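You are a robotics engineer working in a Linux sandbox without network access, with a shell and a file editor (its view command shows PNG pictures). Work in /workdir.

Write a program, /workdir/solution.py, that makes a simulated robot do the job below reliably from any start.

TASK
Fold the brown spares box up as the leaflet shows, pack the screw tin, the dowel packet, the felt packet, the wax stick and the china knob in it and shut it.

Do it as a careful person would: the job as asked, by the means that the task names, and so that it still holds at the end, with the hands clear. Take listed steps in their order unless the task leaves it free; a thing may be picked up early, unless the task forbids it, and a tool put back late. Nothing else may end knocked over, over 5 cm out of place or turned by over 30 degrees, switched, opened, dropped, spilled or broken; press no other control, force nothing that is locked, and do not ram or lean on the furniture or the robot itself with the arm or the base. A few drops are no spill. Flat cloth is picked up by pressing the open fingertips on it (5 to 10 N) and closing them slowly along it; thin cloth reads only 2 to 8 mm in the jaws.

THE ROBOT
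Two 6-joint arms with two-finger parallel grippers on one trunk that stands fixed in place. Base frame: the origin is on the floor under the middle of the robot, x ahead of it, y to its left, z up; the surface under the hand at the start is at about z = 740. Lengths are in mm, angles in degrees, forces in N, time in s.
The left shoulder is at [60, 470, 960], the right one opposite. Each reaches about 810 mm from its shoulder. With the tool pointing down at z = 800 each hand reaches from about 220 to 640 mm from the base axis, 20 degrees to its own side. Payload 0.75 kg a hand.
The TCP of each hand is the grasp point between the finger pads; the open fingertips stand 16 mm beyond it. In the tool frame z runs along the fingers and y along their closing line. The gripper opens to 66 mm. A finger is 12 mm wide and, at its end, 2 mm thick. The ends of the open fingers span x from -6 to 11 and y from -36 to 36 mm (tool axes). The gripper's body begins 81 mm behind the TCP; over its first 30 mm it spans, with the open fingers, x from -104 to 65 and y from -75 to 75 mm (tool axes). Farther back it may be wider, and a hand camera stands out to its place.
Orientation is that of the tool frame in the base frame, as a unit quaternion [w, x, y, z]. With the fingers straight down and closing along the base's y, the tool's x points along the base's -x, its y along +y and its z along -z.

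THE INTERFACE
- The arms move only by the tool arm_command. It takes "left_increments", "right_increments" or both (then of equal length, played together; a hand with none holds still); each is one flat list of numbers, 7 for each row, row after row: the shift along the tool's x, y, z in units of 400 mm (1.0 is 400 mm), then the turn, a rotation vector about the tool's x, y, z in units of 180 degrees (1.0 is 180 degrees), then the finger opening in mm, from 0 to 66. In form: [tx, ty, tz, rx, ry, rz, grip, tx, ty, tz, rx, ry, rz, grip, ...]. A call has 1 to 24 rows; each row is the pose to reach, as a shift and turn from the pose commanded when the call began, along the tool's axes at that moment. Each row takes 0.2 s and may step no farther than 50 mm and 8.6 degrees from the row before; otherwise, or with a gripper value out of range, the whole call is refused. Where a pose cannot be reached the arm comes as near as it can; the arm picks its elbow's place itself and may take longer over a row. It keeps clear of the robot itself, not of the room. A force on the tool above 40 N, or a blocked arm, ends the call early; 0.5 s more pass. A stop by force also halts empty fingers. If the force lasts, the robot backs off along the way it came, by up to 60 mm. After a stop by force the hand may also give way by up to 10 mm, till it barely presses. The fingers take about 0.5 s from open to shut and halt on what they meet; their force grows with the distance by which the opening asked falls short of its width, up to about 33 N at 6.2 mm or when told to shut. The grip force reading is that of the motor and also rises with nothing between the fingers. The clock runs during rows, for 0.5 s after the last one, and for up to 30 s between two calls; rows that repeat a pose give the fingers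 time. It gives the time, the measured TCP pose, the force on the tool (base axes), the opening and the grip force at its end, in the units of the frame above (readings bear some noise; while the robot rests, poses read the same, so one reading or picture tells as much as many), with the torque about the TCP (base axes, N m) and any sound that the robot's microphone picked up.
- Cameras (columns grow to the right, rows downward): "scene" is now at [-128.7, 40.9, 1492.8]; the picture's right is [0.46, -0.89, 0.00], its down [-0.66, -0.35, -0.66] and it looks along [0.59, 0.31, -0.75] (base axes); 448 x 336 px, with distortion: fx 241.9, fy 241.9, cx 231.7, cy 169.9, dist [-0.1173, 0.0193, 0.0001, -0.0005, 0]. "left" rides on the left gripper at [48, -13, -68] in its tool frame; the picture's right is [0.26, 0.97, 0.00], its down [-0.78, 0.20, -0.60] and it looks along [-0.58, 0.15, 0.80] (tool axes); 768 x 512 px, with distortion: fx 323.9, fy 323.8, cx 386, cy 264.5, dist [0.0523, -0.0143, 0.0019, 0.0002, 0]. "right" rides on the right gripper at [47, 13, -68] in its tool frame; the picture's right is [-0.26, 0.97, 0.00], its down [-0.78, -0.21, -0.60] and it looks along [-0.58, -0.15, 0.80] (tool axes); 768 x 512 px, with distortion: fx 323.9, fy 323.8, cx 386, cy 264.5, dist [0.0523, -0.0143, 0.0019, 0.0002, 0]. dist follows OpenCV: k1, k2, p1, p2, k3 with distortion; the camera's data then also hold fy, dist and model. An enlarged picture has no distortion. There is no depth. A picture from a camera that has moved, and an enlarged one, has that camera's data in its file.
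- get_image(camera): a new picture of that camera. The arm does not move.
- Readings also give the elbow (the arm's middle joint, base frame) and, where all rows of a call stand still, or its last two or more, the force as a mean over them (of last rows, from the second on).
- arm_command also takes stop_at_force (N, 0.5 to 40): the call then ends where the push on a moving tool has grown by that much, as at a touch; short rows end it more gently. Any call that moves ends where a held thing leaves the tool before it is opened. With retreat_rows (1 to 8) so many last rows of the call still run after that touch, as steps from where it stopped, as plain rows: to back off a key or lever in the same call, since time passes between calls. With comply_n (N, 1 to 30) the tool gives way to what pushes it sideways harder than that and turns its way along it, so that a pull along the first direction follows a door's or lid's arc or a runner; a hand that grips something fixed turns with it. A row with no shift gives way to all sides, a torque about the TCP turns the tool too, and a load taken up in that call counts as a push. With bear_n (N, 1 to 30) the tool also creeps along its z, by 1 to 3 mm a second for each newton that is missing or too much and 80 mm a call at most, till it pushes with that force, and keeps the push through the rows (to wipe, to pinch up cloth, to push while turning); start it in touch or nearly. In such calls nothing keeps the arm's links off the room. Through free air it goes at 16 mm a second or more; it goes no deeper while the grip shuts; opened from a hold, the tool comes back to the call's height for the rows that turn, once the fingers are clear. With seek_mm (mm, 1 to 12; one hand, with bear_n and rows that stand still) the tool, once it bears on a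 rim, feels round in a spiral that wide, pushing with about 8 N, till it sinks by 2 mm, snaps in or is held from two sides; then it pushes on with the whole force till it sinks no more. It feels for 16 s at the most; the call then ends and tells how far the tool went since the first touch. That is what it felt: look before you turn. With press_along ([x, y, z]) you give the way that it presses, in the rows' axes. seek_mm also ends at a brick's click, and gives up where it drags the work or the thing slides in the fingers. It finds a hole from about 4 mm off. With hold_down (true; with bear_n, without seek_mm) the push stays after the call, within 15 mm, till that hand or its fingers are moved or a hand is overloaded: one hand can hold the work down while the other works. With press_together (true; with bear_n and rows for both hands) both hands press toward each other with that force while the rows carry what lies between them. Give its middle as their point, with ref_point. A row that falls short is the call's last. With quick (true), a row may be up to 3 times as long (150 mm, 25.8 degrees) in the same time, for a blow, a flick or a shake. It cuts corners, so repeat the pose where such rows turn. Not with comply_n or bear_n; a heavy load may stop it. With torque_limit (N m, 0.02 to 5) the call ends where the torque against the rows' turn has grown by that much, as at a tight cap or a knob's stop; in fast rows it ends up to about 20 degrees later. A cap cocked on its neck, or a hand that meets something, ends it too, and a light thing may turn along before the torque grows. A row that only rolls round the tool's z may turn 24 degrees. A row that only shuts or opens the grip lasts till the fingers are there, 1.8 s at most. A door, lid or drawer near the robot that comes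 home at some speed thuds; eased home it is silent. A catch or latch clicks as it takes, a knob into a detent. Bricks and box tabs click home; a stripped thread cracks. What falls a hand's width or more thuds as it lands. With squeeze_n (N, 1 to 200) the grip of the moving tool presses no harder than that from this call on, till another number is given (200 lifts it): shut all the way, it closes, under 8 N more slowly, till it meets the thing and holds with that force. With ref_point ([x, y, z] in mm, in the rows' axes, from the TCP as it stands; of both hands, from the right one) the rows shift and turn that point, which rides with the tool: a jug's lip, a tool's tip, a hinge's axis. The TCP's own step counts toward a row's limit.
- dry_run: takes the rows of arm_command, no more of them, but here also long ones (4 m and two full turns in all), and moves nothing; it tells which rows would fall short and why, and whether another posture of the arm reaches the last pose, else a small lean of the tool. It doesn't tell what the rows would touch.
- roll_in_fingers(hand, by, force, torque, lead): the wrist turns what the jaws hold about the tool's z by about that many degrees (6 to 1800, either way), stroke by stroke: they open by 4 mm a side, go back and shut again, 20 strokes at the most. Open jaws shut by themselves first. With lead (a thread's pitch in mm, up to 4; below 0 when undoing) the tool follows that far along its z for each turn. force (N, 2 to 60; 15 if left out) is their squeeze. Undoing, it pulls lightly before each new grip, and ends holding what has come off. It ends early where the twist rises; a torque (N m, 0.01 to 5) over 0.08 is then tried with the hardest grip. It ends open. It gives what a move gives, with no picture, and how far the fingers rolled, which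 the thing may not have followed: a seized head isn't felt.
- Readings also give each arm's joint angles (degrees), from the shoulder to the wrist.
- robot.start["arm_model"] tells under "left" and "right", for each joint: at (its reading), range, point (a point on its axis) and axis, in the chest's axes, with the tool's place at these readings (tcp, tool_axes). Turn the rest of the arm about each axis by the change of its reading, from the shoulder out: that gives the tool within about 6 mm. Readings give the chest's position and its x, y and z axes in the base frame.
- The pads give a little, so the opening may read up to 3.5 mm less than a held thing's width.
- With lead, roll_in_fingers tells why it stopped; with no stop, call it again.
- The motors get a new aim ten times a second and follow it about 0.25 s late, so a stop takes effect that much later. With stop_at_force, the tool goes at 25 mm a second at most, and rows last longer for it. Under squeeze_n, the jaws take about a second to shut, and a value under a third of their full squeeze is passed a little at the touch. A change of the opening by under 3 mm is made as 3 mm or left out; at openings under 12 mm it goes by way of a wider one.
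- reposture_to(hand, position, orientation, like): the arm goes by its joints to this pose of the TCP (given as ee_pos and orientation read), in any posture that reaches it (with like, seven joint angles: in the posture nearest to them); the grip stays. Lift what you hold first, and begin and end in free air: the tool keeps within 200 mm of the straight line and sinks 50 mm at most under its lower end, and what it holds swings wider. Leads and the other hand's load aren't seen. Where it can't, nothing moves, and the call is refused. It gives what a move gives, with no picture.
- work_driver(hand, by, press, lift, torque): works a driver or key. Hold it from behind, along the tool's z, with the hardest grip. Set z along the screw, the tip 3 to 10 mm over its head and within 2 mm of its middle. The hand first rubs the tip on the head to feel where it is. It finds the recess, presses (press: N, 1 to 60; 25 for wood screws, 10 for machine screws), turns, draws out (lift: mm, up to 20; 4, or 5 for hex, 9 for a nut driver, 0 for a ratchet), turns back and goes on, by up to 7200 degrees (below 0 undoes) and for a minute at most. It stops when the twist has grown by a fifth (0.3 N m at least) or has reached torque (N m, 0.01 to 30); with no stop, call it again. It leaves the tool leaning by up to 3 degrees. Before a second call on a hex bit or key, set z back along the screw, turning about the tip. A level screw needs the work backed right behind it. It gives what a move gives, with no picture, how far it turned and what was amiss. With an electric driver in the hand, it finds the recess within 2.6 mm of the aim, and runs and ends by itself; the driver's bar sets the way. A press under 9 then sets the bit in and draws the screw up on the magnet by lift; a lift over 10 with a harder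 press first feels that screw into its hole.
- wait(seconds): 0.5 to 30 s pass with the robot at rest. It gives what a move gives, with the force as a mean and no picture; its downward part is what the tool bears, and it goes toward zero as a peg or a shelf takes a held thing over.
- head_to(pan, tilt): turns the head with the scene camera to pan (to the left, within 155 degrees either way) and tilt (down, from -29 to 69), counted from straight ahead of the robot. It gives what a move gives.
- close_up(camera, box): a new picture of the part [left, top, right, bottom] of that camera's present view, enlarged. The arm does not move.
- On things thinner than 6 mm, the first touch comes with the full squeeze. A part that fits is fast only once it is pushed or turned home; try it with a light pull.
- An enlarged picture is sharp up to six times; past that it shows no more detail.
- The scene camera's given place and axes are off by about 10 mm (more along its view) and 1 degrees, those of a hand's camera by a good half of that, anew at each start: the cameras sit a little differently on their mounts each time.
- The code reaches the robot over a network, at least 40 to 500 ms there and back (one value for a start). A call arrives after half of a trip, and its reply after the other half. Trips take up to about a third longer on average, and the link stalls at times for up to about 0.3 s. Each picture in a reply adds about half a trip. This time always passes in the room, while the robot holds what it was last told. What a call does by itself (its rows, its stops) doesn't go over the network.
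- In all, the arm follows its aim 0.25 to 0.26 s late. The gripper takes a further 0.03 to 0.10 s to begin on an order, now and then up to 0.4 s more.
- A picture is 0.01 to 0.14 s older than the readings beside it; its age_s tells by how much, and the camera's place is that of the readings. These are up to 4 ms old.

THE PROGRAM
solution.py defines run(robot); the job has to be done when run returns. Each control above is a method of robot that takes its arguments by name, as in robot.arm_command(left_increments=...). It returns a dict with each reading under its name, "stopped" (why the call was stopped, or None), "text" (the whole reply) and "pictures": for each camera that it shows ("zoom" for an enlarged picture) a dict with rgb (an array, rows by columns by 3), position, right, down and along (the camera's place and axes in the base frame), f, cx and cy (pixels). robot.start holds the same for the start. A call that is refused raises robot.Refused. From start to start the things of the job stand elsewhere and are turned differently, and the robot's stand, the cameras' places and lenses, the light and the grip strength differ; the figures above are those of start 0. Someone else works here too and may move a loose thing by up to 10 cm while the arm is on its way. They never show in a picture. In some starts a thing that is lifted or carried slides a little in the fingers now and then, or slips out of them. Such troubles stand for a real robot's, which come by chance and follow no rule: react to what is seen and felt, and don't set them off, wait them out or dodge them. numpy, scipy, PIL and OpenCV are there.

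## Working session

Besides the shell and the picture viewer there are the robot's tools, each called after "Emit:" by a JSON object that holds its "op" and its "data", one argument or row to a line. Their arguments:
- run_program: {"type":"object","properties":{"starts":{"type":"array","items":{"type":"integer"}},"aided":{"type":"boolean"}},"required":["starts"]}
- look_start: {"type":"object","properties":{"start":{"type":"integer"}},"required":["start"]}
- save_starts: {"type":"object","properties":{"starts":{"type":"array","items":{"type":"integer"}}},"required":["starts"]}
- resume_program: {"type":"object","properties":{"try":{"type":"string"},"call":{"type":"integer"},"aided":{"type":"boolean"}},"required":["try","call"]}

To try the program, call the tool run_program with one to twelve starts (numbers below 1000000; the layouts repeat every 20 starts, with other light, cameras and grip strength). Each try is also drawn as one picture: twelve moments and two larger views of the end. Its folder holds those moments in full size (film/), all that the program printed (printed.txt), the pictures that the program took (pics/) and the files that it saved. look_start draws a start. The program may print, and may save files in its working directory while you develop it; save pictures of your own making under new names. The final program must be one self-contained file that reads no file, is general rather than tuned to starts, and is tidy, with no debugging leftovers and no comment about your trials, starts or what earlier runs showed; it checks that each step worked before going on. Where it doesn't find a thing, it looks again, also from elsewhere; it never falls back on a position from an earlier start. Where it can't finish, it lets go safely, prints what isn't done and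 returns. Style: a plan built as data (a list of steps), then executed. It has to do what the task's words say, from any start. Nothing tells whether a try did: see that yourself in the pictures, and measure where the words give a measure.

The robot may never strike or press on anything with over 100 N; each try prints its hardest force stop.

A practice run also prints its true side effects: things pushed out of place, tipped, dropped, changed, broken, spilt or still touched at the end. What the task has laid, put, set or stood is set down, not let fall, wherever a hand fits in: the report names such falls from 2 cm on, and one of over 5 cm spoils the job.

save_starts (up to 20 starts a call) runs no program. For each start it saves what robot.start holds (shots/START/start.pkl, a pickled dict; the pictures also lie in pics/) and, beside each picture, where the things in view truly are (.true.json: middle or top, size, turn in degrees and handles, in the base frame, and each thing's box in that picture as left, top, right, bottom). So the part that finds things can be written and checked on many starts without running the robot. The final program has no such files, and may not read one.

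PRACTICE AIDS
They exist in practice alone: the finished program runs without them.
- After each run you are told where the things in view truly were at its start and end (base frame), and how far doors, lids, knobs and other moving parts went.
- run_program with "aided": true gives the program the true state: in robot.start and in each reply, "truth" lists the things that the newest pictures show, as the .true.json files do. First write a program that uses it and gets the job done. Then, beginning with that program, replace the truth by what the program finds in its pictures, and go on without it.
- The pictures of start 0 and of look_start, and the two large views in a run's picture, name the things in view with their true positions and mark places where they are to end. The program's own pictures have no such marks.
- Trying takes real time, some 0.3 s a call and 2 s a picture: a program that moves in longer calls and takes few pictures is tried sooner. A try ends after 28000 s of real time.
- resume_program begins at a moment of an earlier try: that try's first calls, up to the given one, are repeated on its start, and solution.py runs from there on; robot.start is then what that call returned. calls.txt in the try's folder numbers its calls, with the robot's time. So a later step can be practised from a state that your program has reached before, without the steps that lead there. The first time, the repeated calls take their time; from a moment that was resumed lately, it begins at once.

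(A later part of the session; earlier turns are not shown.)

```bash
cd /workdir; cat dev/c_box.py dev/d_see.py dev/e_track.py
```

```text
# ---------------------------------------------------------------- the box

CARD, HALF_U, HALF_V, WALL, ROLL, LID, FLAP = 2.8, 96.4, 81.6, 55.0, 6.8, 153.6, 47.0


def mirrored(half):
    return half + [(-u, v) for u, v in reversed(half)]


def flipped(polygon, su, sv):
    return [(su * u, sv * v) for u, v in polygon]


EAR = [(99.3, 78.2), (149.9, 78.2), (149.9, 118), (140.5, 138.4), (99.3, 138.4)]
WING = [(92.3, 143), (97.5, 143), (110.5, 150.5), (122, 163), (131.5, 178), (139.3, 194.5), (139.3, 265.2),
        (94, 283), (92.3, 283)]
SIDE_WALL = [(96.4, -78.2), (151.7, -78.2), (151.7, 78.2), (96.4, 78.2)]
# For each panel, in the flat blank (u across, v toward the lid): its parent, a point of its crease,
# the way it points from there, and its outline.
PANELS = {
    'base': (None, None, None, mirrored([(96.4, -81.6), (96.4, 81.6)])),
    'left side': ('base', (-96.4, 0), (-1, 0), flipped(SIDE_WALL, -1, 1)),
    'right side': ('base', (96.4, 0), (1, 0), SIDE_WALL),
    'left front ear': ('left side', (0, -78.2), (0, -1), flipped(EAR, -1, -1)),
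    'right front ear': ('right side', (0, -78.2), (0, -1), flipped(EAR, 1, -1)),
    'left back ear': ('left side', (0, 78.2), (0, 1), flipped(EAR, -1, 1)),
    'right back ear': ('right side', (0, 78.2), (0, 1), EAR),
    'front wall': ('base', (0, -81.6), (0, -1), mirrored([(96.4, -81.6), (96.4, -136.6)])),
    'wall top': ('front wall', (0, -136.6), (0, -1), mirrored([(93.8, -136.6), (93.8, -143.4)])),
    'inner wall': ('wall top', (0, -143.4), (0, -1), mirrored(
        [(93.8, -143.4), (91, -196.8), (71.2, -196.8), (69.7, -199.8), (36.6, -199.8), (35, -196.8)])),
    'back wall': ('base', (0, 81.6), (0, 1), mirrored([(96.4, 81.6), (96.4, 136.4)])),
    'lid': ('back wall', (0, 136.4), (0, 1), mirrored([(92.3, 136.4), (92.3, 290)])),
    'left lid wing': ('lid', (-92.3, 0), (-1, 0), flipped(WING, -1, 1)),
    'right lid wing': ('lid', (92.3, 0), (1, 0), WING),
    'lid flap': ('lid', (0, 290), (0, 1), mirrored([(87.6, 290), (75.8, 337)])),
}
NAMES = list(PANELS)
HINGES = NAMES[1:]


def lineage(name):
    return [] if name is None else [name] + lineage(PANELS[name][0])


def ears_of(side):
    return [name for name in HINGES if PANELS[name][0] == side]


def hinge_axis(name):
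    way = PANELS[name][2]
    return np.array([way[1], -way[0], 0.0])


def edge_samples(step=5.0):
    """Points along the panels' edges: panel, place, direction, outward normal, and 1 for a cut or 0 for a crease."""
    rows = []
    for k, name in enumerate(NAMES):
        polygon = np.array(PANELS[name][3], float)
        for a, b in zip(polygon, np.roll(polygon, -1, 0)):
            d = unit(b - a)
            n = np.array([d[1], -d[0]])
            if in_polygon(polygon, ((a + b) / 2 + .3 * n)[None])[0]:
                n = -n
            count = round(np.linalg.norm(b - a) / step)
            for p in a + np.outer((np.arange(count) + .5) / max(count, 1), b - a):
                beside = [o for o in NAMES if o != name and in_polygon(PANELS[o][3], (p + .5 * n)[None])[0]]
                if not any(PANELS[o][0] == name for o in beside):
                    rows.append((k, *p, *d, *n, PANELS[name][0] not in beside))
    return np.array(rows)


EDGES = edge_samples()
CARRIES = {name: np.array([name in lineage(other) for other in NAMES]) for name in NAMES}


class Box:
    """Where the box lies and how far each crease is folded."""

    def __init__(self, x, y, yaw, angles=None):
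        self.x, self.y, self.yaw = x, y, yaw
        self.angles = dict(angles or dict.fromkeys(HINGES, 0.0))
        self.pose = pose(rz(yaw), (x, y, TABLE + CARD / 2))

    def __getitem__(self, name):
        return self.angles[name]

    def placed(self, x, y, yaw):
        return Box(x, y, yaw, self.angles)

    def folded(self, angles):
        return Box(self.x, self.y, self.yaw, {**self.angles, **angles})

    def edges(self, view, panels=None):
        _, P, _, normal, bare = seen_edges(view, self, panels)
        return P, normal, bare

    def panels(self):
        """For each panel, the pose that takes its flat coordinates into the room."""
        T = {'base': self.pose}
        for name in HINGES:
            parent, point, way, _ = PANELS[name]
            R = ry(-way[0] * self[name]) if way[0] else rx(way[1] * self[name])
            T[name] = T[parent] @ at(R, (*point, 0), (*point, 0))
        return T


def first_hit(panels, eye, rays):
    """The multiple of each ray at which it first meets a panel."""
    best = np.full(len(rays), np.inf)
    for name, T in panels.items():
        o, d = (eye - T[:3, 3]) @ T[:3, :3], rays @ T[:3, :3]
        s = -o[2] / (d[:, 2] + 1e-9)
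        hit = (s > 0) & (s < best) & in_polygon(PANELS[name][3], o[:2] + s[:, None] * d[:, :2])
        best[hit] = s[hit]
    return best


# ---------------------------------------------------------------- pictures

def blurred(image, sigma):
    return cv2.GaussianBlur(image, (0, 0), sigma)


def sample(image, uv):
    grid = uv.astype(np.float32).reshape(len(uv), -1, 2)
    values = cv2.remap(image, grid[..., 0], grid[..., 1], cv2.INTER_LINEAR, borderMode=cv2.BORDER_CONSTANT)
    return values.reshape(uv.shape[:-1] + image.shape[2:])


def finger_corners(width, sign, back):
    """The corners, in the tool frame, of a finger's last so many mm."""
    half = width / 2 + .04
    return np.array([[x, sign * y, 16 - d] for d in (0, back) for x, y in (
        (8.4 + .2 * d, half + 1.63 + .44 * d), (8.4 + .2 * d, half + .098 * d),
        (-1.7 - .356 * d, half + .098 * d), (-1.7 - .356 * d, half + 1.63 + .44 * d))])


class View:
    """A picture with the pose of its camera. For a hand's camera that pose follows from the arm's calibration."""

    def __init__(self, picture, arm=None):
        self.rgb, self.arm = picture['rgb'], arm
        self.lens = (picture['f'], picture.get('fy', picture['f']), picture['cx'], picture['cy'], *picture['dist'][:4])
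        self.given = pose(frame(picture['along'], picture['down']), picture['position'])
        self.correction = np.zeros(6)
        self.log = np.log(blurred(self.rgb.astype(np.float32), .8) + 12)
        covered = cv2.morphologyEx((self.rgb.max(2) < 75).astype(np.uint8), cv2.MORPH_OPEN, np.ones((15, 15), np.uint8))
        if arm:
            self.q, self.width = arm.q.copy(), arm.width
            self.cover_fingers(covered)
        self.clear = 1 - cv2.dilate(covered, np.ones((9, 9), np.uint8)).astype(np.float32)
        self.maps = {0: self.edge_maps()}

    @property
    def camera(self):
        return (self.arm.true(self.q) @ self.arm.mount if self.arm else self.given) @ nudge(self.correction)

    def pixels(self, P, camera=None):
        """Where points show, and whether they lie before the camera."""
        P = apply(inv(self.camera if camera is None else camera), P)
        fx, fy, cx, cy, k1, k2, p1, p2 = self.lens
        z = np.maximum(P[..., 2], 1.0)
        x, y = P[..., 0] / z, P[..., 1] / z
        r = np.minimum(x * x + y * y, 2.6)
        k = 1 + k1 * r + k2 * r * r
        uv = np.stack([fx * (x * k + 2 * p1 * x * y + p2 * (r + 2 * x * x)) + cx,
                       fy * (y * k + p1 * (r + 2 * y * y) + 2 * p2 * x * y) + cy], -1)
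        return np.clip(uv, -3000, 3000)

    def cover_fingers(self, covered):
        for sign in (-1, 1):
            knuckle = np.array([[x, sign * (self.width / 2 + y), z] for y in (4, 27)
                                for x, z in ((22, -36), (30, -48), (-24, -40), (-28, -60), (26, -58))])
            for C in (finger_corners(self.width, sign, 55), knuckle):
                P = np.concatenate([C + (c - C) * f for c in C for f in (0, .25, .5)])
                P = P[apply(inv(self.arm.mount), P)[:, 2] > 8]
                cv2.fillConvexPoly(covered, cv2.convexHull(self.pixels(P, self.arm.mount).astype(np.int32)), 1)

    def edge_maps(self):
        """Smoothed fields of the sharp edges: from card toward table, and (as doubled angles) of any kind."""
        fine, soft = (np.stack([cv2.Sobel(blurred(self.log, sigma), cv2.CV_32F, *order, scale=1 / 8)
                                for order in ((1, 0), (0, 1))], 2) for sigma in (.7, 4))

        def weight(strength, wide, faint):
            sharp = np.maximum(strength - .8 * wide, 0)
            return (sharp ** 2 / (sharp ** 2 + faint ** 2) / (strength + 1e-6))[..., None]
        less_brown = np.float32([-1, .72, .38])
        outline = fine @ less_brown * weight(*(np.linalg.norm(g @ less_brown, axis=2) for g in (fine, soft)), .004)
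        gx, gy = fine[:, :, 0], fine[:, :, 1]
        strength, wide = (np.sqrt((g * g).sum((2, 3))) for g in (fine, soft))
        lines = np.dstack([dot(gx, gx) - dot(gy, gy), 2 * dot(gx, gy)]) * weight(strength, wide, .016) / (strength[..., None] + 1e-6)
        return np.dstack([outline, lines]) * self.clear[..., None]

    def smoothed(self, sigma):
        if sigma not in self.maps:
            self.maps[sigma] = blurred(self.maps[0], sigma) * math.hypot(1, sigma / 1.2)
        return self.maps[sigma]

    def nearest_edge(self, uv, normal, reach, signed):
        """For each point, how far along its normal the likeliest edge lies, and whether there is one."""
        steps = np.arange(-reach - 2, reach + 2.1, .5)
        line = uv[:, None] + normal[:, None] * steps[:, None]
        slope = 2 * gaussian_filter1d(sample(self.log, line), 1.5, axis=1, order=1)
        strength = np.where(signed[:, None], slope @ [-2.5, 1.8, 1], np.linalg.norm(slope, axis=2) / 1.8)
        strength[cv2.erode(sample(self.clear, line), np.ones((1, 9), np.uint8)) < 1] = 0
        peak = (strength > np.roll(strength, 1, 1)) & (strength >= np.roll(strength, -1, 1)) & (np.abs(steps) <= reach)
        k = (peak * np.minimum(strength, .06) * np.exp(-.7 * (steps / reach) ** 2)).argmax(1).clip(1, len(steps) - 2)
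        a, b, c = (strength[np.arange(len(uv)), k + i] for i in (-1, 0, 1))
        found = peak[np.arange(len(uv)), k] & (b > .012) & (a != 0) & (c != 0)
        return steps[k] + .25 * (a - c) / np.minimum(a - 2 * b + c, -1e-6), found


def finger_outline(width, mount):
    """Points on the outline of the fingers as their camera sees them, and the outline's direction there."""
    points, ways = [], []
    for sign in (-1, 1):
        C = finger_corners(width, sign, 40)
        P = apply(inv(mount), C)
        xy = (P[:, :2] / P[:, 2:]).astype(np.float32)
        hull = cv2.convexHull(xy, returnPoints=False)[:, 0]
        for a, b in zip(hull, np.roll(hull, -1)):
            if min(a, b) < 4:
                n = int(np.linalg.norm(xy[a] - xy[b]) * (108 if max(a, b) < 4 else 40))
                points += [C[a] + (C[b] - C[a]) * f for f in np.linspace(0, 1, n + 2)[1:-1]]
                ways += [unit(C[b] - C[a])] * n
    return np.array(points), np.array(ways)


def finger_edges(view, mount, reach):
    """Outline points of the fingers, with the places and normals of the dark edges found for them."""
    P, D = finger_outline(view.width, mount)
    uv = view.pixels(P, mount)
    normal = unit(view.pixels(P + .2 * D, mount) - uv)[:, ::-1] * [1, -1]
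    steps = np.arange(-reach - 2, reach + 2.1, .5)
    line = np.exp(sample(view.log, uv[:, None] + normal[:, None] * steps[:, None])).mean(2)
    slope = np.where(np.roll(line, 6, 1) < 105, 2 * gaussian_filter1d(line, 2, axis=1, order=1), 0)[:, 4:-4]
    k = slope.argmax(1)
    inside = ((uv > reach + 8) & (uv < np.array(view.rgb.shape[1::-1]) - reach - 8)).all(1)
    i = np.flatnonzero((slope.max(1) > 8) & inside & (k > 0) & (k < slope.shape[1] - 1))
    a, b, c = (slope[i, k[i] + j] for j in (-1, 0, 1))
    offset = steps[4:-4][k[i]] + .25 * (a - c) / np.minimum(a - 2 * b + c, -1e-6)
    return P[i], uv[i] + normal[i] * offset[:, None], normal[i]


def fit_mount(name, views):
    """How the camera truly sits on the hand, from where the fingers show at several openings."""
    x, spread = np.zeros(6), np.array([.8, .8, .8, 8, 8, 20])
    for reach in (40, 25, 12, 6, 3):
        found = [finger_edges(view, MOUNT[name] @ nudge(x), reach) for view in views]

        def misses(x):
            mount = MOUNT[name] @ nudge(x)
            return np.concatenate([dot(view.pixels(P, mount) - uv, normal)
                                   for view, (P, uv, normal) in zip(views, found)] + [x / spread])
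        x = least_squares(misses, x, loss='cauchy', f_scale=reach / 5).x
    return MOUNT[name] @ nudge(x)


# ---------------------------------------------------------------- finding the box

def seen_edges(view, box, panels=None):
    """The edge points that the view should show: panel, place, pixel, normal in the picture, and if against the table."""
    E = EDGES if panels is None else EDGES[panels[EDGES[:, 0].astype(int)]]
    T, camera = box.panels(), view.camera
    k, eye = E[:, 0].astype(int), camera[:3, 3]
    M = np.array([T[name] for name in NAMES])[k, :3]
    P, along, out = (np.einsum('nij,nj->ni', M[:, :, :2], E[:, i:i + 2]) for i in (1, 3, 5))
    P += M[:, :, 3]
    aside = unit(np.cross(P - eye, along))
    aside *= np.sign(dot(aside, out))[:, None]
    P += M[:, :, 2] * np.sign(dot(M[:, :, 2], aside))[:, None] * CARD / 2
    far = np.linalg.norm(P - eye, axis=1)
    before, behind = (first_hit(T, eye, np.concatenate([P, P + 4 * aside]) - eye).reshape(2, -1) - 1) * far
    bare = np.isinf(behind)
    shown = (before > -5) & (bare | (behind > 6) & (E[:, 7] > 0)) & ((P - eye) @ camera[:3, 2] > .45 * far)
    uv = view.pixels(P, camera)
    normal = unit(view.pixels(P + .2 * along, camera) - uv)[:, ::-1] * [1, -1]
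    normal *= np.sign(dot(normal, view.pixels(P + .2 * aside, camera) - uv))[:, None]
    return k[shown], P[shown], uv[shown], normal[shown], bare[shown]


def agreement(maps, uv, normal, bare):
    """How well the picture's edges bear out each point. uv may hold several trial places for each."""
    if not len(uv):
        return np.zeros(uv.shape[:-1])
    nx, ny = normal.T
    weights = np.column_stack([normal * bare[:, None], np.column_stack([nx * nx - ny * ny, 2 * nx * ny]) * ~bare[:, None]])
    return np.einsum('n...c,nc->n...', sample(maps, uv), weights)


def grid(reach, step):
    """Level shifts, up to so far either way."""
    return np.array([(*xy, 0) for xy in itertools.product(np.arange(-reach, reach + .1, step), repeat=2)])


def place_scores(views, thing, shifts, step, **which):
    """How well the views' edges fit the thing at each shift."""
    score = np.zeros(len(shifts))
    for view in views:
        P, normal, bare = thing.edges(view, **which)
        some = slice(0, None, 1 if len(P) < 60 else max(2, int(step / 2)))
        maps = view.smoothed(max(1, step * view.lens[0] / 550))
        score += agreement(maps, view.pixels(P[some, None] + shifts), normal[some], bare[some]).sum(0)
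    return score


def search_place(views, thing, reach, turns, step, **which):
    """Tries the box or a part at all places near its last one and gives the best."""
    shifts = grid(reach, step)
    score = np.array([place_scores(views, thing.placed(thing.x, thing.y, thing.yaw + turn), shifts, step, **which)
                      for turn in turns])
    i, j = np.unravel_index(score.argmax(), score.shape)
    return thing.placed(*(thing.pose[:3, 3] + shifts[j])[:2], thing.yaw + turns[i])


def search_angle(views, box, name, low, high, likely_same):
    """Tries a crease at all angles in a range and gives the best."""
    def score(angle):
        total = -likely_same * min(abs(angle - box[name]), 1 + .05 * abs(angle - box[name]))
        for view in views:
            _, _, uv, normal, bare = seen_edges(view, box.folded({name: angle}), CARRIES[name])
            if len(uv):
                total += (agreement(view.smoothed(1.5), uv, normal, bare) - .15 * sample(view.clear, uv)).sum()
        return total
    return box.folded({name: max(np.arange(low, high + 1, 3.0), key=score)})


def refine(views, box, reaches=(6, 4, 3, 2), loose=(), arm=None):
    """Moves the model and its loose creases onto the edges in the views. With an arm, its joint offsets are fitted too.

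    Gives the box and the share of its outline that was found.
    """
    spread = np.concatenate([[50, 50, 17], [3.0 * (name in loose) for name in HINGES],
                             [.8, .6, .6, 3.5, 2, 2, 3, 3, 2] if arm else np.zeros(9),
                             np.tile([.2, .2, .15, .7, .7, .7], len(views))]) + 1e-4
    own = 3 + len(HINGES) + 9
    x = np.concatenate([np.zeros(own - 9), np.r_[arm.offset, arm.shift] if arm else np.zeros(9), np.zeros(6 * len(views))])
    first = box
    for view in views:
        view.correction = np.zeros(6)
    for reach in np.repeat(reaches, 2):
        H, g, hits, tried = np.diag(spread ** -2.0), -x / spread ** 2, 0, 0
        T = box.panels()
        for i, view in enumerate(views):
            k, P, uv, normal, bare = seen_edges(view, box)
            if not len(k):
                continue
            miss, found = view.nearest_edge(uv, normal, reach, bare)
            camera, clear = view.camera, sample(view.clear, uv) > .99
            hits, tried = hits + (found & bare & clear & (np.abs(miss) < 1.5)).sum(), tried + (bare & clear).sum()
            slope = np.column_stack([dot(view.pixels(P + .1 * e, camera) - uv, normal) * 10 for e in (X, Y, Z)])

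            def turning(point, axis):
                return np.radians(np.cross(P - point, slope) @ axis)
            J = np.zeros((len(P), len(x)))
            J[:, :3] = np.column_stack([slope[:, :2], turning(box.pose[:3, 3], Z)])
            for j, name in enumerate(HINGES):
                J[:, 3 + j] = CARRIES[name][k] * turning(apply(T[name], (*PANELS[name][1], 0)), T[name][:3, :3] @ hinge_axis(name))
            if arm:
                _, points, axes = chain(arm.name, view.q + arm.offset)
                J[:, own - 9:own] = -np.column_stack([*map(turning, points + arm.shift, axes), slope])
            J[:, own + 6 * i:own + 6 * i + 6] = -np.column_stack([turning(camera[:3, 3], camera[:3, :3]), slope @ camera[:3, :3]])
            weight = found * np.where(bare, .3, .1) / (1 + (miss / (reach / 3)) ** 2) * (2 / reach) ** 2
            H, g = H + J.T @ (J * weight[:, None]), g + J.T @ (weight * miss)
        x = x + np.linalg.solve(H, g)
        box = Box(first.x + x[0], first.y + x[1], first.yaw + x[2], {n: first[n] + a for n, a in zip(HINGES, x[3:])})
        for i, view in enumerate(views):
            view.correction = x[own + 6 * i:own + 6 * i + 6]
        if arm:
            arm.offset, arm.shift = x[own - 9:own - 3], x[own - 3:own]
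    return box, hits / max(tried, 20)


def find_blank(view):
    """The flat blank, anywhere before the left arm."""
    box = search_place([view], Box(430, 380, 0), 240, np.arange(-90, 91, 4), 8)
    return refine([view], search_place([view], box, 12, np.arange(-4, 5), 3), (3, 2))


def table_edge(view, box):
    """The x at which the pale table begins, before the box."""
    xs = box.x + np.arange(-300, -100, 2.0)
    P = np.array([[(x, y, TABLE) for y in box.y + np.arange(-250, 200, 10)] for x in xs])
    bright = np.median(sample(view.log, view.pixels(P))[..., 1], axis=1)
    return xs[gaussian_filter1d(bright, 2, order=1).argmax()]




def track(views, box, ranges, loose):
    """Finds the box again after a move. Gives it and the share of its outline that was found.

    ranges holds the creases that the move was meant for, with their likely angles; the loose ones may have changed too.
    """
    steady = ~np.any([CARRIES[name] for name in ranges] + [np.zeros(len(NAMES), bool)], 0)
    loose = [name for name in HINGES if name in loose and name not in ranges]
    best = (box, -1)
    for reach, step, turns in ((36, 4, np.arange(-8, 9, 2)), (136, 8, np.arange(-33, 34, 3))):
        trial = search_place(views, box, reach, turns, step, panels=steady)
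        trial = search_place(views, trial, 6, np.arange(-1.5, 1.6, .75), 1.5, panels=steady)
        for name in [*ranges, *loose, *ranges]:
            span = 45 if 'ear' in name else 21
            trial = search_angle(views, trial, name, *ranges.get(name, (trial[name] - span, trial[name] + span)), name in loose)
        best = max(best, refine(views, trial, loose=[*ranges, *loose]), key=lambda result: result[1])
        if best[1] > .7:
            break
    return best
```

```bash
cd /workdir; cat dev/e_zparts.py dev/f_zpack.py
```

```text
# ---------------------------------------------------------------- finding the parts

TRAY_FLOOR = 4.0
# Length, width and corner radius; the heights of the upright sides' foot and top; hue, its spread and the least saturation.
SHAPES = {
    'screw tin': (49, 49, 24.5, 0, 19, (3, 12, 60)),
    'dowel packet': (60, 34, 0, 0, 18, (120, 45, 25)),
    'felt packet': (40, 40, 0, 0, 17, (217, 25, 25)),
    'wax stick': (62, 22, 0, 0, 17, (29, 10, 108)),
    'china knob': (33, 33, 16.5, 17, 21, None),
    'tray': (250, 200, 10, 4, 6, None),
    'walls': (193, 160, 0, 0, 53, None),
}
HOLLOW = ('tray', 'walls')


class Part:
    """A thing with upright sides that stands on the tray, or about as high."""

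    def __init__(self, name, x, y, yaw=0.0):
        self.name, self.x, self.y, self.yaw = name, x, y, yaw
        self.length, self.width, self.radius, self.foot, self.top, self.colour = SHAPES[name]
        self.round = self.length == 2 * self.radius
        self.pose = pose(rz(yaw), (x, y, TABLE + TRAY_FLOOR))

    def placed(self, x, y, yaw):
        return Part(self.name, x, y, yaw)

    def ring(self, height=0.0):
        half = np.array([self.length, self.width]) / 2 - self.radius
        angles = np.arange(7.5, 360, 15) if self.radius else (45, 135, 225, 315)
        return apply(self.pose, [(*(np.sign(heading(a)) * half + self.radius * heading(a)), height) for a in angles])

    def distance(self, P):
        """How far points lie from the thing (from its rim if it is hollow), seen from above."""
        d = np.abs(apply(inv(self.pose), P)[..., :2]) - (np.array([self.length, self.width]) / 2 - self.radius)
        outside = np.linalg.norm(np.maximum(d, 0), axis=-1) + np.minimum(d.max(-1), 0) - self.radius
        return np.abs(outside + 2) - 2 if self.name in HOLLOW else outside

    def edges(self, view):
        """Points on the silhouette in a view, their normals in the picture, and that none is of card against table."""
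        C, camera = np.concatenate([self.ring(self.foot), self.ring(self.top)]), view.camera
        hull = C[cv2.convexHull(view.pixels(C, camera).astype(np.float32), returnPoints=False)[:, 0]]
        P, along = [], []
        for a, b in zip(hull, np.roll(hull, -1, 0)):
            n = math.ceil(np.linalg.norm(b - a) / 5)
            P += [a + (b - a) * (i + .5) / n for i in range(n)]
            along += [unit(b - a)] * n
        P = np.array(P)
        normal = unit(view.pixels(P + .2 * np.array(along), camera) - view.pixels(P, camera))[:, ::-1] * [1, -1]
        return P, normal, np.zeros(len(P), bool)

    def tint(self, view):
        """How much each pixel has the part's colour, from 0 to 1."""
        hue, saturation, value = cv2.split(cv2.cvtColor(blurred(view.rgb, 1), cv2.COLOR_RGB2HSV).astype(np.float32))
        if not self.colour:
            return np.clip((60 - saturation) / 25, 0, 1) * np.clip((value - blurred(value, 25) + 12) / 16, 0, 1)
        middle, spread, least = self.colour
        return (np.abs(wrapped(2 * hue - middle)) < spread) * np.clip((saturation - least) / 25, 0, 1) * (value > 90)


def mean_seen(views, P, value):
    """The mean of a measure over the points along P's first axis, in the views that show them."""
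    total, count = 0, 1e-3 + .3 * len(P)
    for i, view in enumerate(views):
        uv = view.pixels(P)
        clear = sample(view.clear, uv)
        total, count = total + (value(i, uv) * clear).sum(0), count + clear.sum(0)
    return total / count


def outline_seen(views, part):
    """The share of the part's silhouette that the views bear out."""
    hits, tried = 0, 0
    for view in views:
        P, normal, bare = part.edges(view)
        uv = view.pixels(P)
        hits += view.nearest_edge(uv, normal, 2.5, bare)[1].sum()
        tried += (sample(view.clear, uv) > .99).sum()
    return hits / max(tried, .6 * len(P))


def find_part(views, near, reach, others=()):
    """Looks for a part round a place. Gives it, and how sure that is from 0 to 1."""
    tints = [near.tint(view) for view in views]
    shifts = grid(reach, 3)
    spots = near.pose[:3, 3] + Z * near.top + shifts
    patch = grid(10, 5)[:, None]

    def coloured(P):
        return mean_seen(views, P, lambda i, uv: sample(tints[i], uv))
    score = coloured(patch + spots)
    if near.round:
        score = score * np.clip(place_scores(views, near, shifts, 3) / 20, 0, None)
    for other in others:
        score[other.distance(spots) < near.width / 2 - 4] = 0
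    best = (near, 0)
    for _ in range(4):
        spot = spots[score.argmax()]
        score[np.linalg.norm(spots - spot, axis=1) < 30] = 0
        part = search_place(views, near.placed(*spot[:2], 0), 21, [0] if near.round else np.arange(0, 180, 7.5), 3)
        part = search_place(views, part, 3, [0] if near.round else np.arange(-4, 5, 2), 1)
        top = patch + apply(part.pose, Z * part.top)
        sure = outline_seen(views, part) * min(1, 4 * coloured(top)[0])
        sure *= all(other.distance(part.pose[:3, 3]) > part.width / 2 - 6 for other in others)
        if not part.colour:
            sure *= 1 - min(1, 2 * mean_seen(views, (top + top.mean(0)) / 2, lambda i, uv: np.linalg.norm(sample(views[i].smoothed(1.5), uv)[..., 2:], axis=-1))[0])
        best = max(best, (part, sure), key=lambda result: result[1])
    return best


def find_tray(views, near, reach):
    """Finds the tray by its edges, then sets its outline where its grey meets the table's yellow."""
    tray = search_place(views, near, reach, np.arange(0, 180, 4), 8)
    shifts, turns = grid(12, 1), np.arange(-4, 4.1, .5)
    score = np.zeros((len(turns), len(shifts)))
    for view in views:
        yellow = view.log[..., 0] - view.log[..., 2]
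        for i, turn in enumerate(turns):
            P, normal, _ = tray.placed(tray.x, tray.y, tray.yaw + turn).edges(view)
            uv, aside = view.pixels(P[::2, None] + shifts), 2 * normal[::2, None]
            score[i] += (np.clip(sample(yellow, uv + aside) - sample(yellow, uv - aside), -.2, .2) * sample(view.clear, uv)).sum(0)
    i, j = np.unravel_index(score.argmax(), score.shape)
    tray = tray.placed(tray.x + shifts[j, 0], tray.y + shifts[j, 1], tray.yaw + turns[i])
    return tray, outline_seen(views, tray)


# ---------------------------------------------------------------- packing

GRASP_HEIGHT = TABLE + TRAY_FLOOR + 1.5
OVER_PARTS, OVER_WALLS = 36, 66
GENTLE_GRIP = 8
# Where each part goes in the box, with its length toward the lid.
SPOTS = {'screw tin': (-38, 33), 'dowel packet': (35, 33), 'felt packet': (-45, -28), 'wax stick': (2, -28),
         'china knob': (46, -28)}


def walls_of(box):
    return Part('walls', box.x, box.y, box.yaw)


def clearance(T, opening, things):
    """The least level distance between the fingers and the things that stand as high as they do."""
    corners = [finger_corners(opening, sign, back)[4:] for sign in (-1, 1) for back in (0, 5, 12, 20, 35, 52)]
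    P = apply(T, np.concatenate(corners + [(C + np.roll(C, 1, 0)) / 2 for C in corners]))
    return min([thing.distance(P)[P[:, 2] < thing.pose[2, 3] + thing.top + 2].min(initial=99) for thing in things] + [99])


def reaches_down(arm, T):
    return arm.room(T, moved(T, Z * (OVER_WALLS + 10))) > 4


def best_grasp(arm, part, things, most_pitch):
    """The hand's pose and opening that take the part across its width, as upright and as clear of the rest as can be."""
    turns = range(0, 360, 15 if part.round else 90 if part.length == part.width else 180)
    options = []
    for turn, pitch, spare in itertools.product(turns, range(-most_pitch, most_pitch + 1, 5), (16, 9)):
        R = rz(part.yaw + turn) @ ry(pitch) @ DOWN
        T, opening = at(R, TIP, (part.x, part.y, GRASP_HEIGHT + .1 * abs(pitch))), min(OPEN, part.width + spare)
        twist = abs(wrapped(part.yaw + turn + 50))
        if twist < 100 and reaches_down(arm, T):
            room = clearance(T, opening, things)
            options.append((3 * min(room, 4) + spare / 2 - abs(pitch) / 2 - twist / 40, T, opening))
    return max(options, key=lambda option: option[0])[1:] if options else None


def free_spot(part, box, packed):
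    """The part as it should lie in the box: at its own spot, or else at the nearest one that is free."""
    def cost(spot):
        there = part.placed(*apply(box.pose, spot)[:2], box.yaw - 90)
        hand = at(rz(there.yaw) @ DOWN, TIP, (there.x, there.y, GRASP_HEIGHT))
        room = min([clearance(hand, part.width + 8, packed + [walls_of(box)]), 61 - abs(spot[1]) - part.length / 2]
                   + [other.distance(there.ring()).min() for other in packed]
                   + [there.distance(other.ring()).min() for other in packed])
        return math.dist(spot[:2], SPOTS[part.name]) - 40 * min(room, 0), there
    return min(map(cost, grid(90, 6) + (*SPOTS[part.name], 0)), key=lambda result: result[0])[1]


def nearer_spot(part, things):
    """The part at a free place that is better to reach."""
    def cost(there):
        room = min(thing.distance(there.ring()).min() for thing in things)
        return np.linalg.norm(there.pose[:3, 3] - shoulder('left')) - 30 * min(room, 16)
    return min((part.placed(part.x + dx, part.y + dy, part.yaw) for dx, dy, _ in grid(60, 6) + (-50, 70, 0)), key=cost)


def lies_in(part, box):
    """Whether the part is in the box and out of the way of the lid's wings and flap."""
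    return (np.abs(apply(inv(box.pose), part.ring())[:, :2]) < (82, 69)).all()


def setting_down(grasp, goal):
    """The hand's pose that sets what it took at the grasp down as the goal lies."""
    R = rz(goal.yaw + 90 - bearing(grasp[:2, 1])) @ grasp[:3, :3]
    return at(R, TIP, (goal.x, goal.y, apply(grasp, TIP)[2] - 1))


def pick_up(arm, part, grasp, opening):
    """From above the grasp: goes down, closes gently and lifts the part over the others."""
    arm.path([(moved(grasp, Z * 30), opening)], mm=15, hold=0)
    arm.path([grasp], mm=8)
    if arm.now[2, 3] > grasp[2, 3] + 6:
        raise Trouble(f'the fingers met something above the {part.name}')
    arm.close(grasp, GENTLE_GRIP)
    note(arm, 'held%.0f' % arm.width)
    if arm.width < 12:
        raise Trouble(f'the {part.name} is not between the fingers')
    arm.carrying = True


def carry(arm, grasp, goal, walls):
    """Takes what is held to the goal, as low as the way allows, and sets it down."""
    held, way = arm.width, [blend(grasp, goal, f) for f in np.linspace(0, 1, 17)]
    near = np.array([walls.distance(T[:3, 3]) < 75 for T in way])
    arm.path([moved(T, Z * (OVER_WALLS if high else OVER_PARTS)) for T, high in zip(way, near)], mm=20, hold=0)
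    if arm.width < held - 8:
        raise Slipped('the hand is empty')
    arm.path([moved(goal, Z * 12)], mm=12, hold=0)
    arm.path([goal], mm=4)
    arm.carrying = False
    arm.path([(goal, min(OPEN, arm.width + 10))], hold=3, squeeze_n=FULL_GRIP)
    arm.path([moved(goal, Z * 25), moved(goal, Z * 90)], mm=12, hold=0)


def tray_shift(tray, box, edge):
    """How far the tray can be drawn toward the left shoulder before the table ends or the box is in the way."""
    def gain(shift):
        ring = tray.ring() + shift
        free = ring[:, 0].min() > min(edge + 15, tray.ring()[:, 0].min() - 1) and ring[:, 1].max() < box.y - HALF_V - 35
        return -np.linalg.norm(tray.pose[:3, 3] + shift - shoulder('left')) - .2 * np.linalg.norm(shift) - 999 * (not free)
    return max(grid(70, 5) + (-60, 70, 0), key=gain)


def slide_tray(arm, tray, shift, things):
    """Slides the tray by its rim, held where the pull goes most nearly through its middle."""
    options = []
    for turn, along in itertools.product(range(0, 360, 90), range(-100, 101, 5)):
        half, out = np.roll([tray.length / 2, tray.width / 2], turn // 90), rz(tray.yaw + turn)
        arm_of = out @ (half[0] - 2, along, 0)
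        T = at(rz(wrapped(tray.yaw + turn + 140, 180) - 50) @ DOWN, TIP, (*(tray.pose[:3, 3] + arm_of)[:2], GRASP_HEIGHT - .8))
        if abs(along) < half[1] - 20 and reaches_down(arm, T) and reaches_down(arm, moved(T, shift)):
            room = min(clearance(T, 20, things), 5)
            options.append((20 * room - np.linalg.norm(np.cross(arm_of, unit(shift))), T))
    if not options:
        raise Trouble("the tray's rim is out of reach")
    T = max(options, key=lambda option: option[0])[1]
    arm.travel(moved(T, Z * 40), 20)
    arm.path([T], mm=8, squeeze_n=FULL_GRIP)
    arm.close(T, FULL_GRIP)
    note(arm, 'rim%.1f' % arm.width)
    arm.path([moved(T, shift)], mm=10)
    arm.path([(arm.aim, 20)], hold=2)
    arm.rise(70)
```

```bash
cd /workdir; cat dev/f_fold.py
```

```text
# ---------------------------------------------------------------- folding

class Crease:
    """The upright plane across a crease that lies on the table: s runs outward from the crease, z up.

    The hand closes in that plane, turned either way round (1 or -1) and tilted out of it by some degrees.
    """

    def __init__(self, box, name, turn, tilt):
        _, point, way, outline = PANELS[name]
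        self.box, self.name, self.turn, self.tilt = box, name, turn, tilt
        self.length = {'wall top': 60.2, 'front wall': 56.4 + ROLL * cs(box['wall top'])[0]}.get(
            name, ((np.array(outline) - point) @ way).max())
        self.deepest = 45 if name == 'wall top' else self.length + 3
        self.out = box.pose[:3, :3] @ (*way, 0)
        self.origin = apply(box.pose, (point[0], 222 if 'wing' in name else point[1], 5 * abs(cs(tilt)[1])))
        if name in ('wall top', 'front wall', 'lid flap'):
            self.origin += 10 * turn * np.cross(Z, self.out)

    def tool(self, lean, opening, tip, finger):
        """The pose with the inner (-1) or outer (1) fingertip at tip, the hand leaning inward."""
        c, s = cs(lean)
        return at(frame(s * self.out - c * Z, self.out * self.turn) @ ry(self.tilt), TIP + Y * finger * self.turn * opening / 2,
                  self.origin + self.out * tip[0] + Z * tip[1])

    def read(self, arm, finger):
        p = apply(arm.now, TIP + Y * finger * self.turn * arm.width / 2) - self.origin
        return np.array([p @ self.out, p[2]])

    def edge(self, angle, side=1.5):
        """The flap's far edge, so much to the outer side of the card's middle."""
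        return self.length * heading(angle) + side * heading(angle - 90)


def touch(arm, crease, lean, tip, finger):
    """Sets one fingertip down lightly and tells the height at which it is read there."""
    arm.path([crease.tool(lean, OPEN, (tip[0], tip[1] + 5), finger)], hold=0)
    arm.path([crease.tool(lean, OPEN, (tip[0], tip[1] - 1), finger)], mm=2, push=-Z * 6, hold=2)
    return crease.read(arm, finger)[1]


def lift(arm, c, by=42, press=16):
    """Starts a flat flap: one finger pins the card behind the crease, the other takes the flap up by its edge."""
    n = c.length
    arm.travel(c.tool(2, OPEN, (n + 5 - OPEN, 70), -1))
    on_card = touch(arm, c, 2, (n + 1 - OPEN, 1.4), -1)
    arm.path([c.tool(2, OPEN, (n + 1 - OPEN, 7), -1)], hold=0)
    on_table = touch(arm, c, -6, (n + 7, -1.4), 1)
    level = -math.degrees(math.asin(np.clip((on_card - on_table) / OPEN, -.1, .15)))
    arm.path([c.tool(-6, OPEN, (n + 7, on_table + .4), 1)])
    arm.path([c.tool(-6, OPEN, (n - 5, on_table + .4), 1)], mm=2)
    edge = c.read(arm, 1)[0]
    note(arm, '.e%.0f' % (edge - n))
    pin = np.array([edge - OPEN, on_card])
    arm.path([c.tool(lean, OPEN, (edge, on_table), 1) for lean in (-6, level - .4)], deg=2, push=-Z * 8)
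    arm.path([(c.tool(level - .4, OPEN - 1, pin, -1), OPEN - 6)], hold=4, squeeze_n=7, push=-Z * 14)
    inside = arm.width + 1 - n
    note(arm, '.closed in%s out%s' % (c.read(arm, -1), c.read(arm, 1) - [n, 0]))

    def leaning(lean, up=0.0, opening=None):
        ca, sa = cs(lean - level)
        span = inside * ca + math.sqrt(max(0, n * n - (inside * sa) ** 2))
        return c.tool(lean, opening or span, pin + [0, up], -1), opening or span - 6
    arm.path([leaning(level + a) for a in (1, 2, 3.5)], hold=0, push=-Z * press, squeeze_n=7)
    note(arm, '.leant in%s out%s' % (c.read(arm, -1), c.read(arm, 1) - [n, 0]))
    arm.bear([leaning(a) for a in range(3, by + 1, 3)], press)
    arm.wait(2)
    note(arm, 'L')
    arm.path([leaning(by * (1 - .7 * f), 8 * f, OPEN) for f in np.linspace(.1, 1, 6)], hold=0, squeeze_n=FULL_GRIP)
    arm.path([c.tool(0, OPEN, pin + [0, 65], -1)])


def squeeze_plan(c, start, pin, top, most=44):
    """Rows of (flap angle, lean, opening) while the outer finger folds the flap toward the pinning one."""
    height, rows = (c.edge(start) - pin)[1], []
    for angle in np.arange(start, max(start, top) + .1):
        v = c.edge(angle) - pin
        lean = bearing(v) - math.degrees(math.asin(min(1, height / np.linalg.norm(v))))
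        if rows and angle > 70 + rows[-1][1]:
            lean = rows[-1][1] + .6
        if rows and lean > most and angle < most + 48:
            break
        lean = min(lean, most)
        across, flare = heading(lean), .098 * (v @ heading(lean + 90))
        if angle < 95 + lean:
            opening = v @ across - flare
        else:
            opening = (c.edge(angle, 0) - pin) @ heading(angle - 90) / (across @ heading(angle - 90))
        if rows and angle > 100 and (c.edge(angle, -1.5) - pin) @ across < -flare - 1:
            break
        rows.append((angle, lean, opening))
    kept = rows[:1]
    for row in rows[1:]:
        if abs(row[1] - kept[-1][1]) >= 4 or abs(row[2] - kept[-1][2]) >= 3.2:
            kept.append(row)
    return np.array(kept + rows[-1:])


def squeeze(arm, c, start, top):
    """Folds a raised flap on, as far as top where the fingers allow it. Tells how far that was."""
    edge = c.edge(start)
    inside = OPEN + .098 * edge[1] - edge[0]
    shift = 3 if inside < c.deepest else 0
    pin = np.array([-min(inside - 1, c.deepest), 1.5])
    plan = squeeze_plan(c, start, pin, top if pin[0] < -28 else min(top, 122))
    pin[0] -= shift
    over = edge[0] + 7 - OPEN
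    arm.travel(c.tool(-1, OPEN, (over, max(70, edge[1] + 12)), -1))
    arm.path([c.tool(-1, OPEN, (over, max(5, edge[1] - 8)), -1)], mm=15, hold=0)
    arm.path([c.tool(-1, OPEN, pin + [0, 3.5], -1)], mm=4)
    arm.path([c.tool(0, OPEN, pin, -1)], mm=2)
    arm.path([c.tool(0, OPEN, pin, -1)], push=-Z * 16)
    for part, grip in ((plan[plan[:, 0] < 100], 9), (plan[plan[:, 0] >= 100], 20)):
        arm.bear([(c.tool(lean, w - 2, pin, -1), max(0, w - 3)) for _, lean, w in part], 20, squeeze_n=grip)
    arm.wait(2)
    reached, lean, w = plan[-1]
    note(arm, 'sq%.0f' % reached)
    arm.path([(c.tool(lean * (1 - .75 * f), w + (OPEN - w) * f, pin, -1), w + (OPEN - w) * f)
              for f in np.linspace(0, 1, 9)], hold=0, push=-Z * 8, squeeze_n=FULL_GRIP)
    arm.path([c.tool(lean * .2, OPEN, pin + [0, 15], -1), c.tool(0, OPEN, (max(-40, pin[0]), 70), -1)])
    return reached


def ear_plan(box, name, top):
    """Rows of (pose, opening, ear angle) while one finger pins the base and the other sweeps the ear round."""
    side, (_, v0), (_, sv), outline = PANELS[name]
    su, start = np.sign(outline[0][0]), box[name] + np.clip(-box[name], 0, 10)
    turn, to_side = -su * sv, inv(box.panels()[side])

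    def polar(radius, angle):
        return np.array([su * (HALF_U - radius * cs(angle)[1]), v0 + sv * radius * cs(angle)[0], 1.5])
    room = min(1, (64.5 - 53 * max(0, cs(box[side])[0])) / 70)
    pinned_at = min(start + min(50, math.degrees(math.asin(room))), 105)
    pin, rows = polar(70, pinned_at), []
    for angle in np.arange(start - 40, 170, 2.0):
        across = polar(np.interp(angle - pinned_at, (10, 50), (46, 44)), angle) - pin
        opening = np.linalg.norm(across)
        if opening > OPEN and angle > pinned_at:
            break
        if opening > OPEN + 1.5:
            continue
        opening, (c, s) = min(opening, OPEN), cs(2)
        R = frame(s * unit(across) - c * Z, across * turn) @ ry(np.interp(angle, (52, 80), (14, 0)))
        T = box.pose @ at(R, (-1.7, -turn * opening / 2, 16), pin)
        F = apply(to_side @ T, np.concatenate([finger_corners(opening, turn, d)[4:] for d in range(2, 66, 3)]))
        radius = np.hypot(F[:, 2], F[:, 1] - v0)
        pushed = np.degrees(np.arctan2(F[:, 2], sv * (F[:, 1] - v0)) + 1.4 / radius)
        rows.append((T, opening, np.where(in_polygon(outline, np.column_stack([F[:, 0], v0 + sv * radius])), pushed, -99).max()))
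        if rows[-1][2] >= top:
            break
    return turn, rows


def sweep_ear(arm, box, name, top, press=22):
    turn, plan = ear_plan(box, name, top)
    plan = list(itertools.takewhile(lambda row: arm.room(row[0]) > 5, plan))
    if not plan:
        raise Trouble(f'the {name} is out of reach')
    kept = plan[:1]
    for row in plan[1:]:
        if abs(row[1] - kept[-1][1]) >= 3.1 or gap(row[0], kept[-1][0])[1] > 5:
            kept.append(row)
    kept.append(plan[-1])
    T, opening, _ = plan[0]
    aside = T[:3, 1] * turn * [1, 1, 0] * (10 + .9 * np.clip(-box[name], 0, 10))
    arm.travel(moved(T, Z * 70 + aside), opening)
    arm.path([moved(T, Z * 32 + aside), moved(T, Z * 8)], mm=10, hold=0, squeeze_n=FULL_GRIP)
    arm.path([T], mm=3)
    arm.path([T], push=-Z * press)
    arm.bear([row[:2] for row in kept], press)
    arm.wait(2)
    note(arm, 'ear%.0f' % plan[-1][2])
    arm.path([row[:2] for row in kept[::-1] if row[2] > .6 * plan[-1][2] - 15] or [arm.aim], push=-Z * 8, hold=0)
    arm.rise(75)


def roll_over(arm, c, spot=42, drag=10):
    """Draws the front wall upright by the inner wall, turns that down behind the ears and pinches its tabs home."""
    wall = c.box['front wall']
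    roof = wall + c.box['wall top'] + c.box['inner wall']

    def on_roof(f):
        slope = roof + (180 - roof) * f
        return WALL * heading(wall + (90 - wall) * f) + spot * heading(slope) + 1.4 * heading(slope - 90) - [drag * f, 0]

    def drawing(f):
        opening = np.interp(f, (.5, .8, 1), (OPEN, 61, 53))
        return c.tool(-22, opening, on_roof(f), -1), opening
    arm.travel(c.tool(-22, OPEN, on_roof(0) + [10, 20], -1))
    arm.path([c.tool(-22, OPEN, on_roof(0) + [2, 3], -1)], mm=5, squeeze_n=FULL_GRIP)
    arm.path([drawing(f) for f in np.linspace(0, 1, 9)], mm=5, deg=3, hold=2)
    note(arm, '.roof')
    c = copy.copy(c)
    c.origin = c.origin - 5 * c.out

    def turned_down(a):
        tip = np.array([-ROLL, WALL]) + 40 * heading(180 + a) + 1.4 * heading(90 + a)
        span = np.array([2.2, min(36, tip[1])]) - tip
        return c.tool(bearing(span), np.linalg.norm(span), tip, -1), np.linalg.norm(span)
    for a in (10, 20, 35, 50, 65):
        arm.path([turned_down(a - 5), turned_down(a)], mm=5, deg=3, hold=0, push=-Z * (5 if a < 60 else 0))
        note(arm, '.down%d %s' % (a, c.read(arm, -1)))
    pinch_tabs(arm, c)


def pinch_tabs(arm, c):
    """Pinches the two front walls together at their feet till the tabs click into their slots."""
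    clicks = arm.clicks
    arm.path([(c.tool(0, 34, (2, z), 1), 34) for z in (12, 4)], mm=5, hold=0, squeeze_n=FULL_GRIP)
    arm.path([(c.tool(0, 26, (2, 4), 1), 24), (c.tool(0, 18, (2, 4), 1), 0)], mm=5, hold=3)
    for i in range(20):
        note(arm, '.p%.1f' % arm.width)
        if arm.clicks > clicks:
            break
        arm.path([arm.aim], hold=12, squeeze_n=6 if arm.width < 10 else FULL_GRIP)
    note(arm, 'pinch%d' % i)
    arm.path([(arm.aim, 40)], hold=2, squeeze_n=FULL_GRIP)
    note(arm, 'open')
    arm.rise(90)


def pinch_again(arm, c):
    arm.travel(c.tool(0, 56, (4, 75), 1), 56)
    arm.path([c.tool(0, 56, (4, 14), 1)], mm=10, hold=0)
    pinch_tabs(arm, c)


def press_roll(arm, c):
    """Presses on top of the double wall, so that its tabs drop all the way into their slots."""
    spot = np.array([-ROLL + 1.5, WALL + CARD])
    arm.travel(c.tool(0, 0, spot + [0, 25], 1), 0)
    arm.path([c.tool(0, 0, spot + [0, 2], 1)], mm=6, hold=0, squeeze_n=FULL_GRIP)
    arm.path([c.tool(0, 0, spot - [0, 1], 1)], mm=2, push=-Z * 14, hold=4)
    note(arm, 'press')
    arm.rise(40)


def take_wall(arm, c):
    """Pinches a standing wall, leaving it at its slant. Gives the hand's pose in the box's frame."""
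    slant = np.clip(c.box[c.name], 70, 90)
    middle = (-ROLL / 2 if c.name == 'front wall' else 0) + 25 * cs(slant)[0]
    over = middle + 15 * cs(c.box[c.name])[0]
    arm.travel(c.tool(0, 0, (over, 75), 1), 40)
    arm.path([c.tool(0, 0, (over, 35), 1), c.tool(slant - 90, 0, (middle, 25), 1)], mm=12, hold=0)
    arm.close(arm.aim, 12)
    if arm.width > 14:
        raise Trouble(f'the {c.name} is not between the fingers')
    return inv(c.box.pose) @ arm.aim


def release_wall(arm):
    arm.path([(arm.aim, 36)], hold=2, squeeze_n=FULL_GRIP)
    arm.rise(60)


def slide(arm, c, goal):
    """Slides the box over the table by one of its walls."""
    hold = take_wall(arm, c)
    arm.path([goal.pose @ hold], mm=15, deg=3)
    release_wall(arm)


def tip_up(arm, c, top=100):
    """Creases the back wall, which lies on the table, by tipping the box over it and back."""
    hold = take_wall(arm, c)
    arm.path([(arm.aim, 0)], squeeze_n=FULL_GRIP)
    hinge = np.array([0, HALF_V, 0])
    way = [c.box.pose @ at(rx(-a), hinge, hinge - Z * min(3, .15 * a)) @ hold for a in range(0, top + 1, 5)]
    arm.path(way[1:])
    note(arm, 'tipped')
    arm.path(way[::-1])
    release_wall(arm)


def shut_lid(arm, c):
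    """Pushes the lid over with one finger, and with the other folds its flap in behind the front wall."""
    box = c.box

    def on_lid(wall, lid, radius=LID):
        return WALL * heading(wall) + radius * heading(wall + lid) + CARD / 2 * heading(wall + lid - 90)

    def pushing(lean, wall, lid, radius):
        return c.tool(lean, OPEN, on_lid(wall, lid, radius), 1), OPEN

    def pinching(lid, flap, radius=132, down=33):
        back = on_lid(90, lid, radius)
        span = back - (on_lid(90, lid) - CARD / 2 * (heading(lid) - heading(lid + flap)) + down * heading(90 + lid + flap))
        opening = min(OPEN, np.linalg.norm(span))
        return c.tool(bearing(span), opening, back, 1), opening

    def go(points, tag, **options):
        arm.path(points, mm=10, deg=4, hold=0, **options)
        note(arm, tag)
    wall, flap, end = box['back wall'], box['lid flap'], on_lid(box['back wall'], box['lid'])
    arm.travel(c.tool(-15, OPEN, end + [30, 60], 1), height=TABLE + 260)
    arm.path([c.tool(-20, OPEN, end + [5, -22], 1)], squeeze_n=FULL_GRIP)
    go([c.tool(-20, OPEN, on_lid(a, 8) - [8, 20], 1) for a in np.linspace(wall, max(wall, 55), 4)], 'b55')
    go([pushing(-20, 65, 10, 138), pushing(-15, 78, 11, 137), pushing(-10, 90, 13, 136)], 'b90')
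    go([pushing(-8, 90, a, 136) for a in range(20, 46, 5)], 'l45')
    go([pushing(-12, 90, 55, 135), pinching(58, flap - 27, 134, 36), pinching(60, flap - 12, 133, 34)], 'over')
    go([pinching(np.interp(a, (75, 112), (61, 66)), a) for a in (*np.linspace(flap, 112, 7), 112, 112)], 'flap')
    go([pinching(a, 112) for a in (69, 72, 76)], 'in')
    go([pushing(15, 90, 77, 132)] * 2 + [pushing(8, 90, a, 132) for a in (83, 91, 91, 91)], 'shut')
    arm.path([moved(arm.aim, Z * 100)], mm=8)
```

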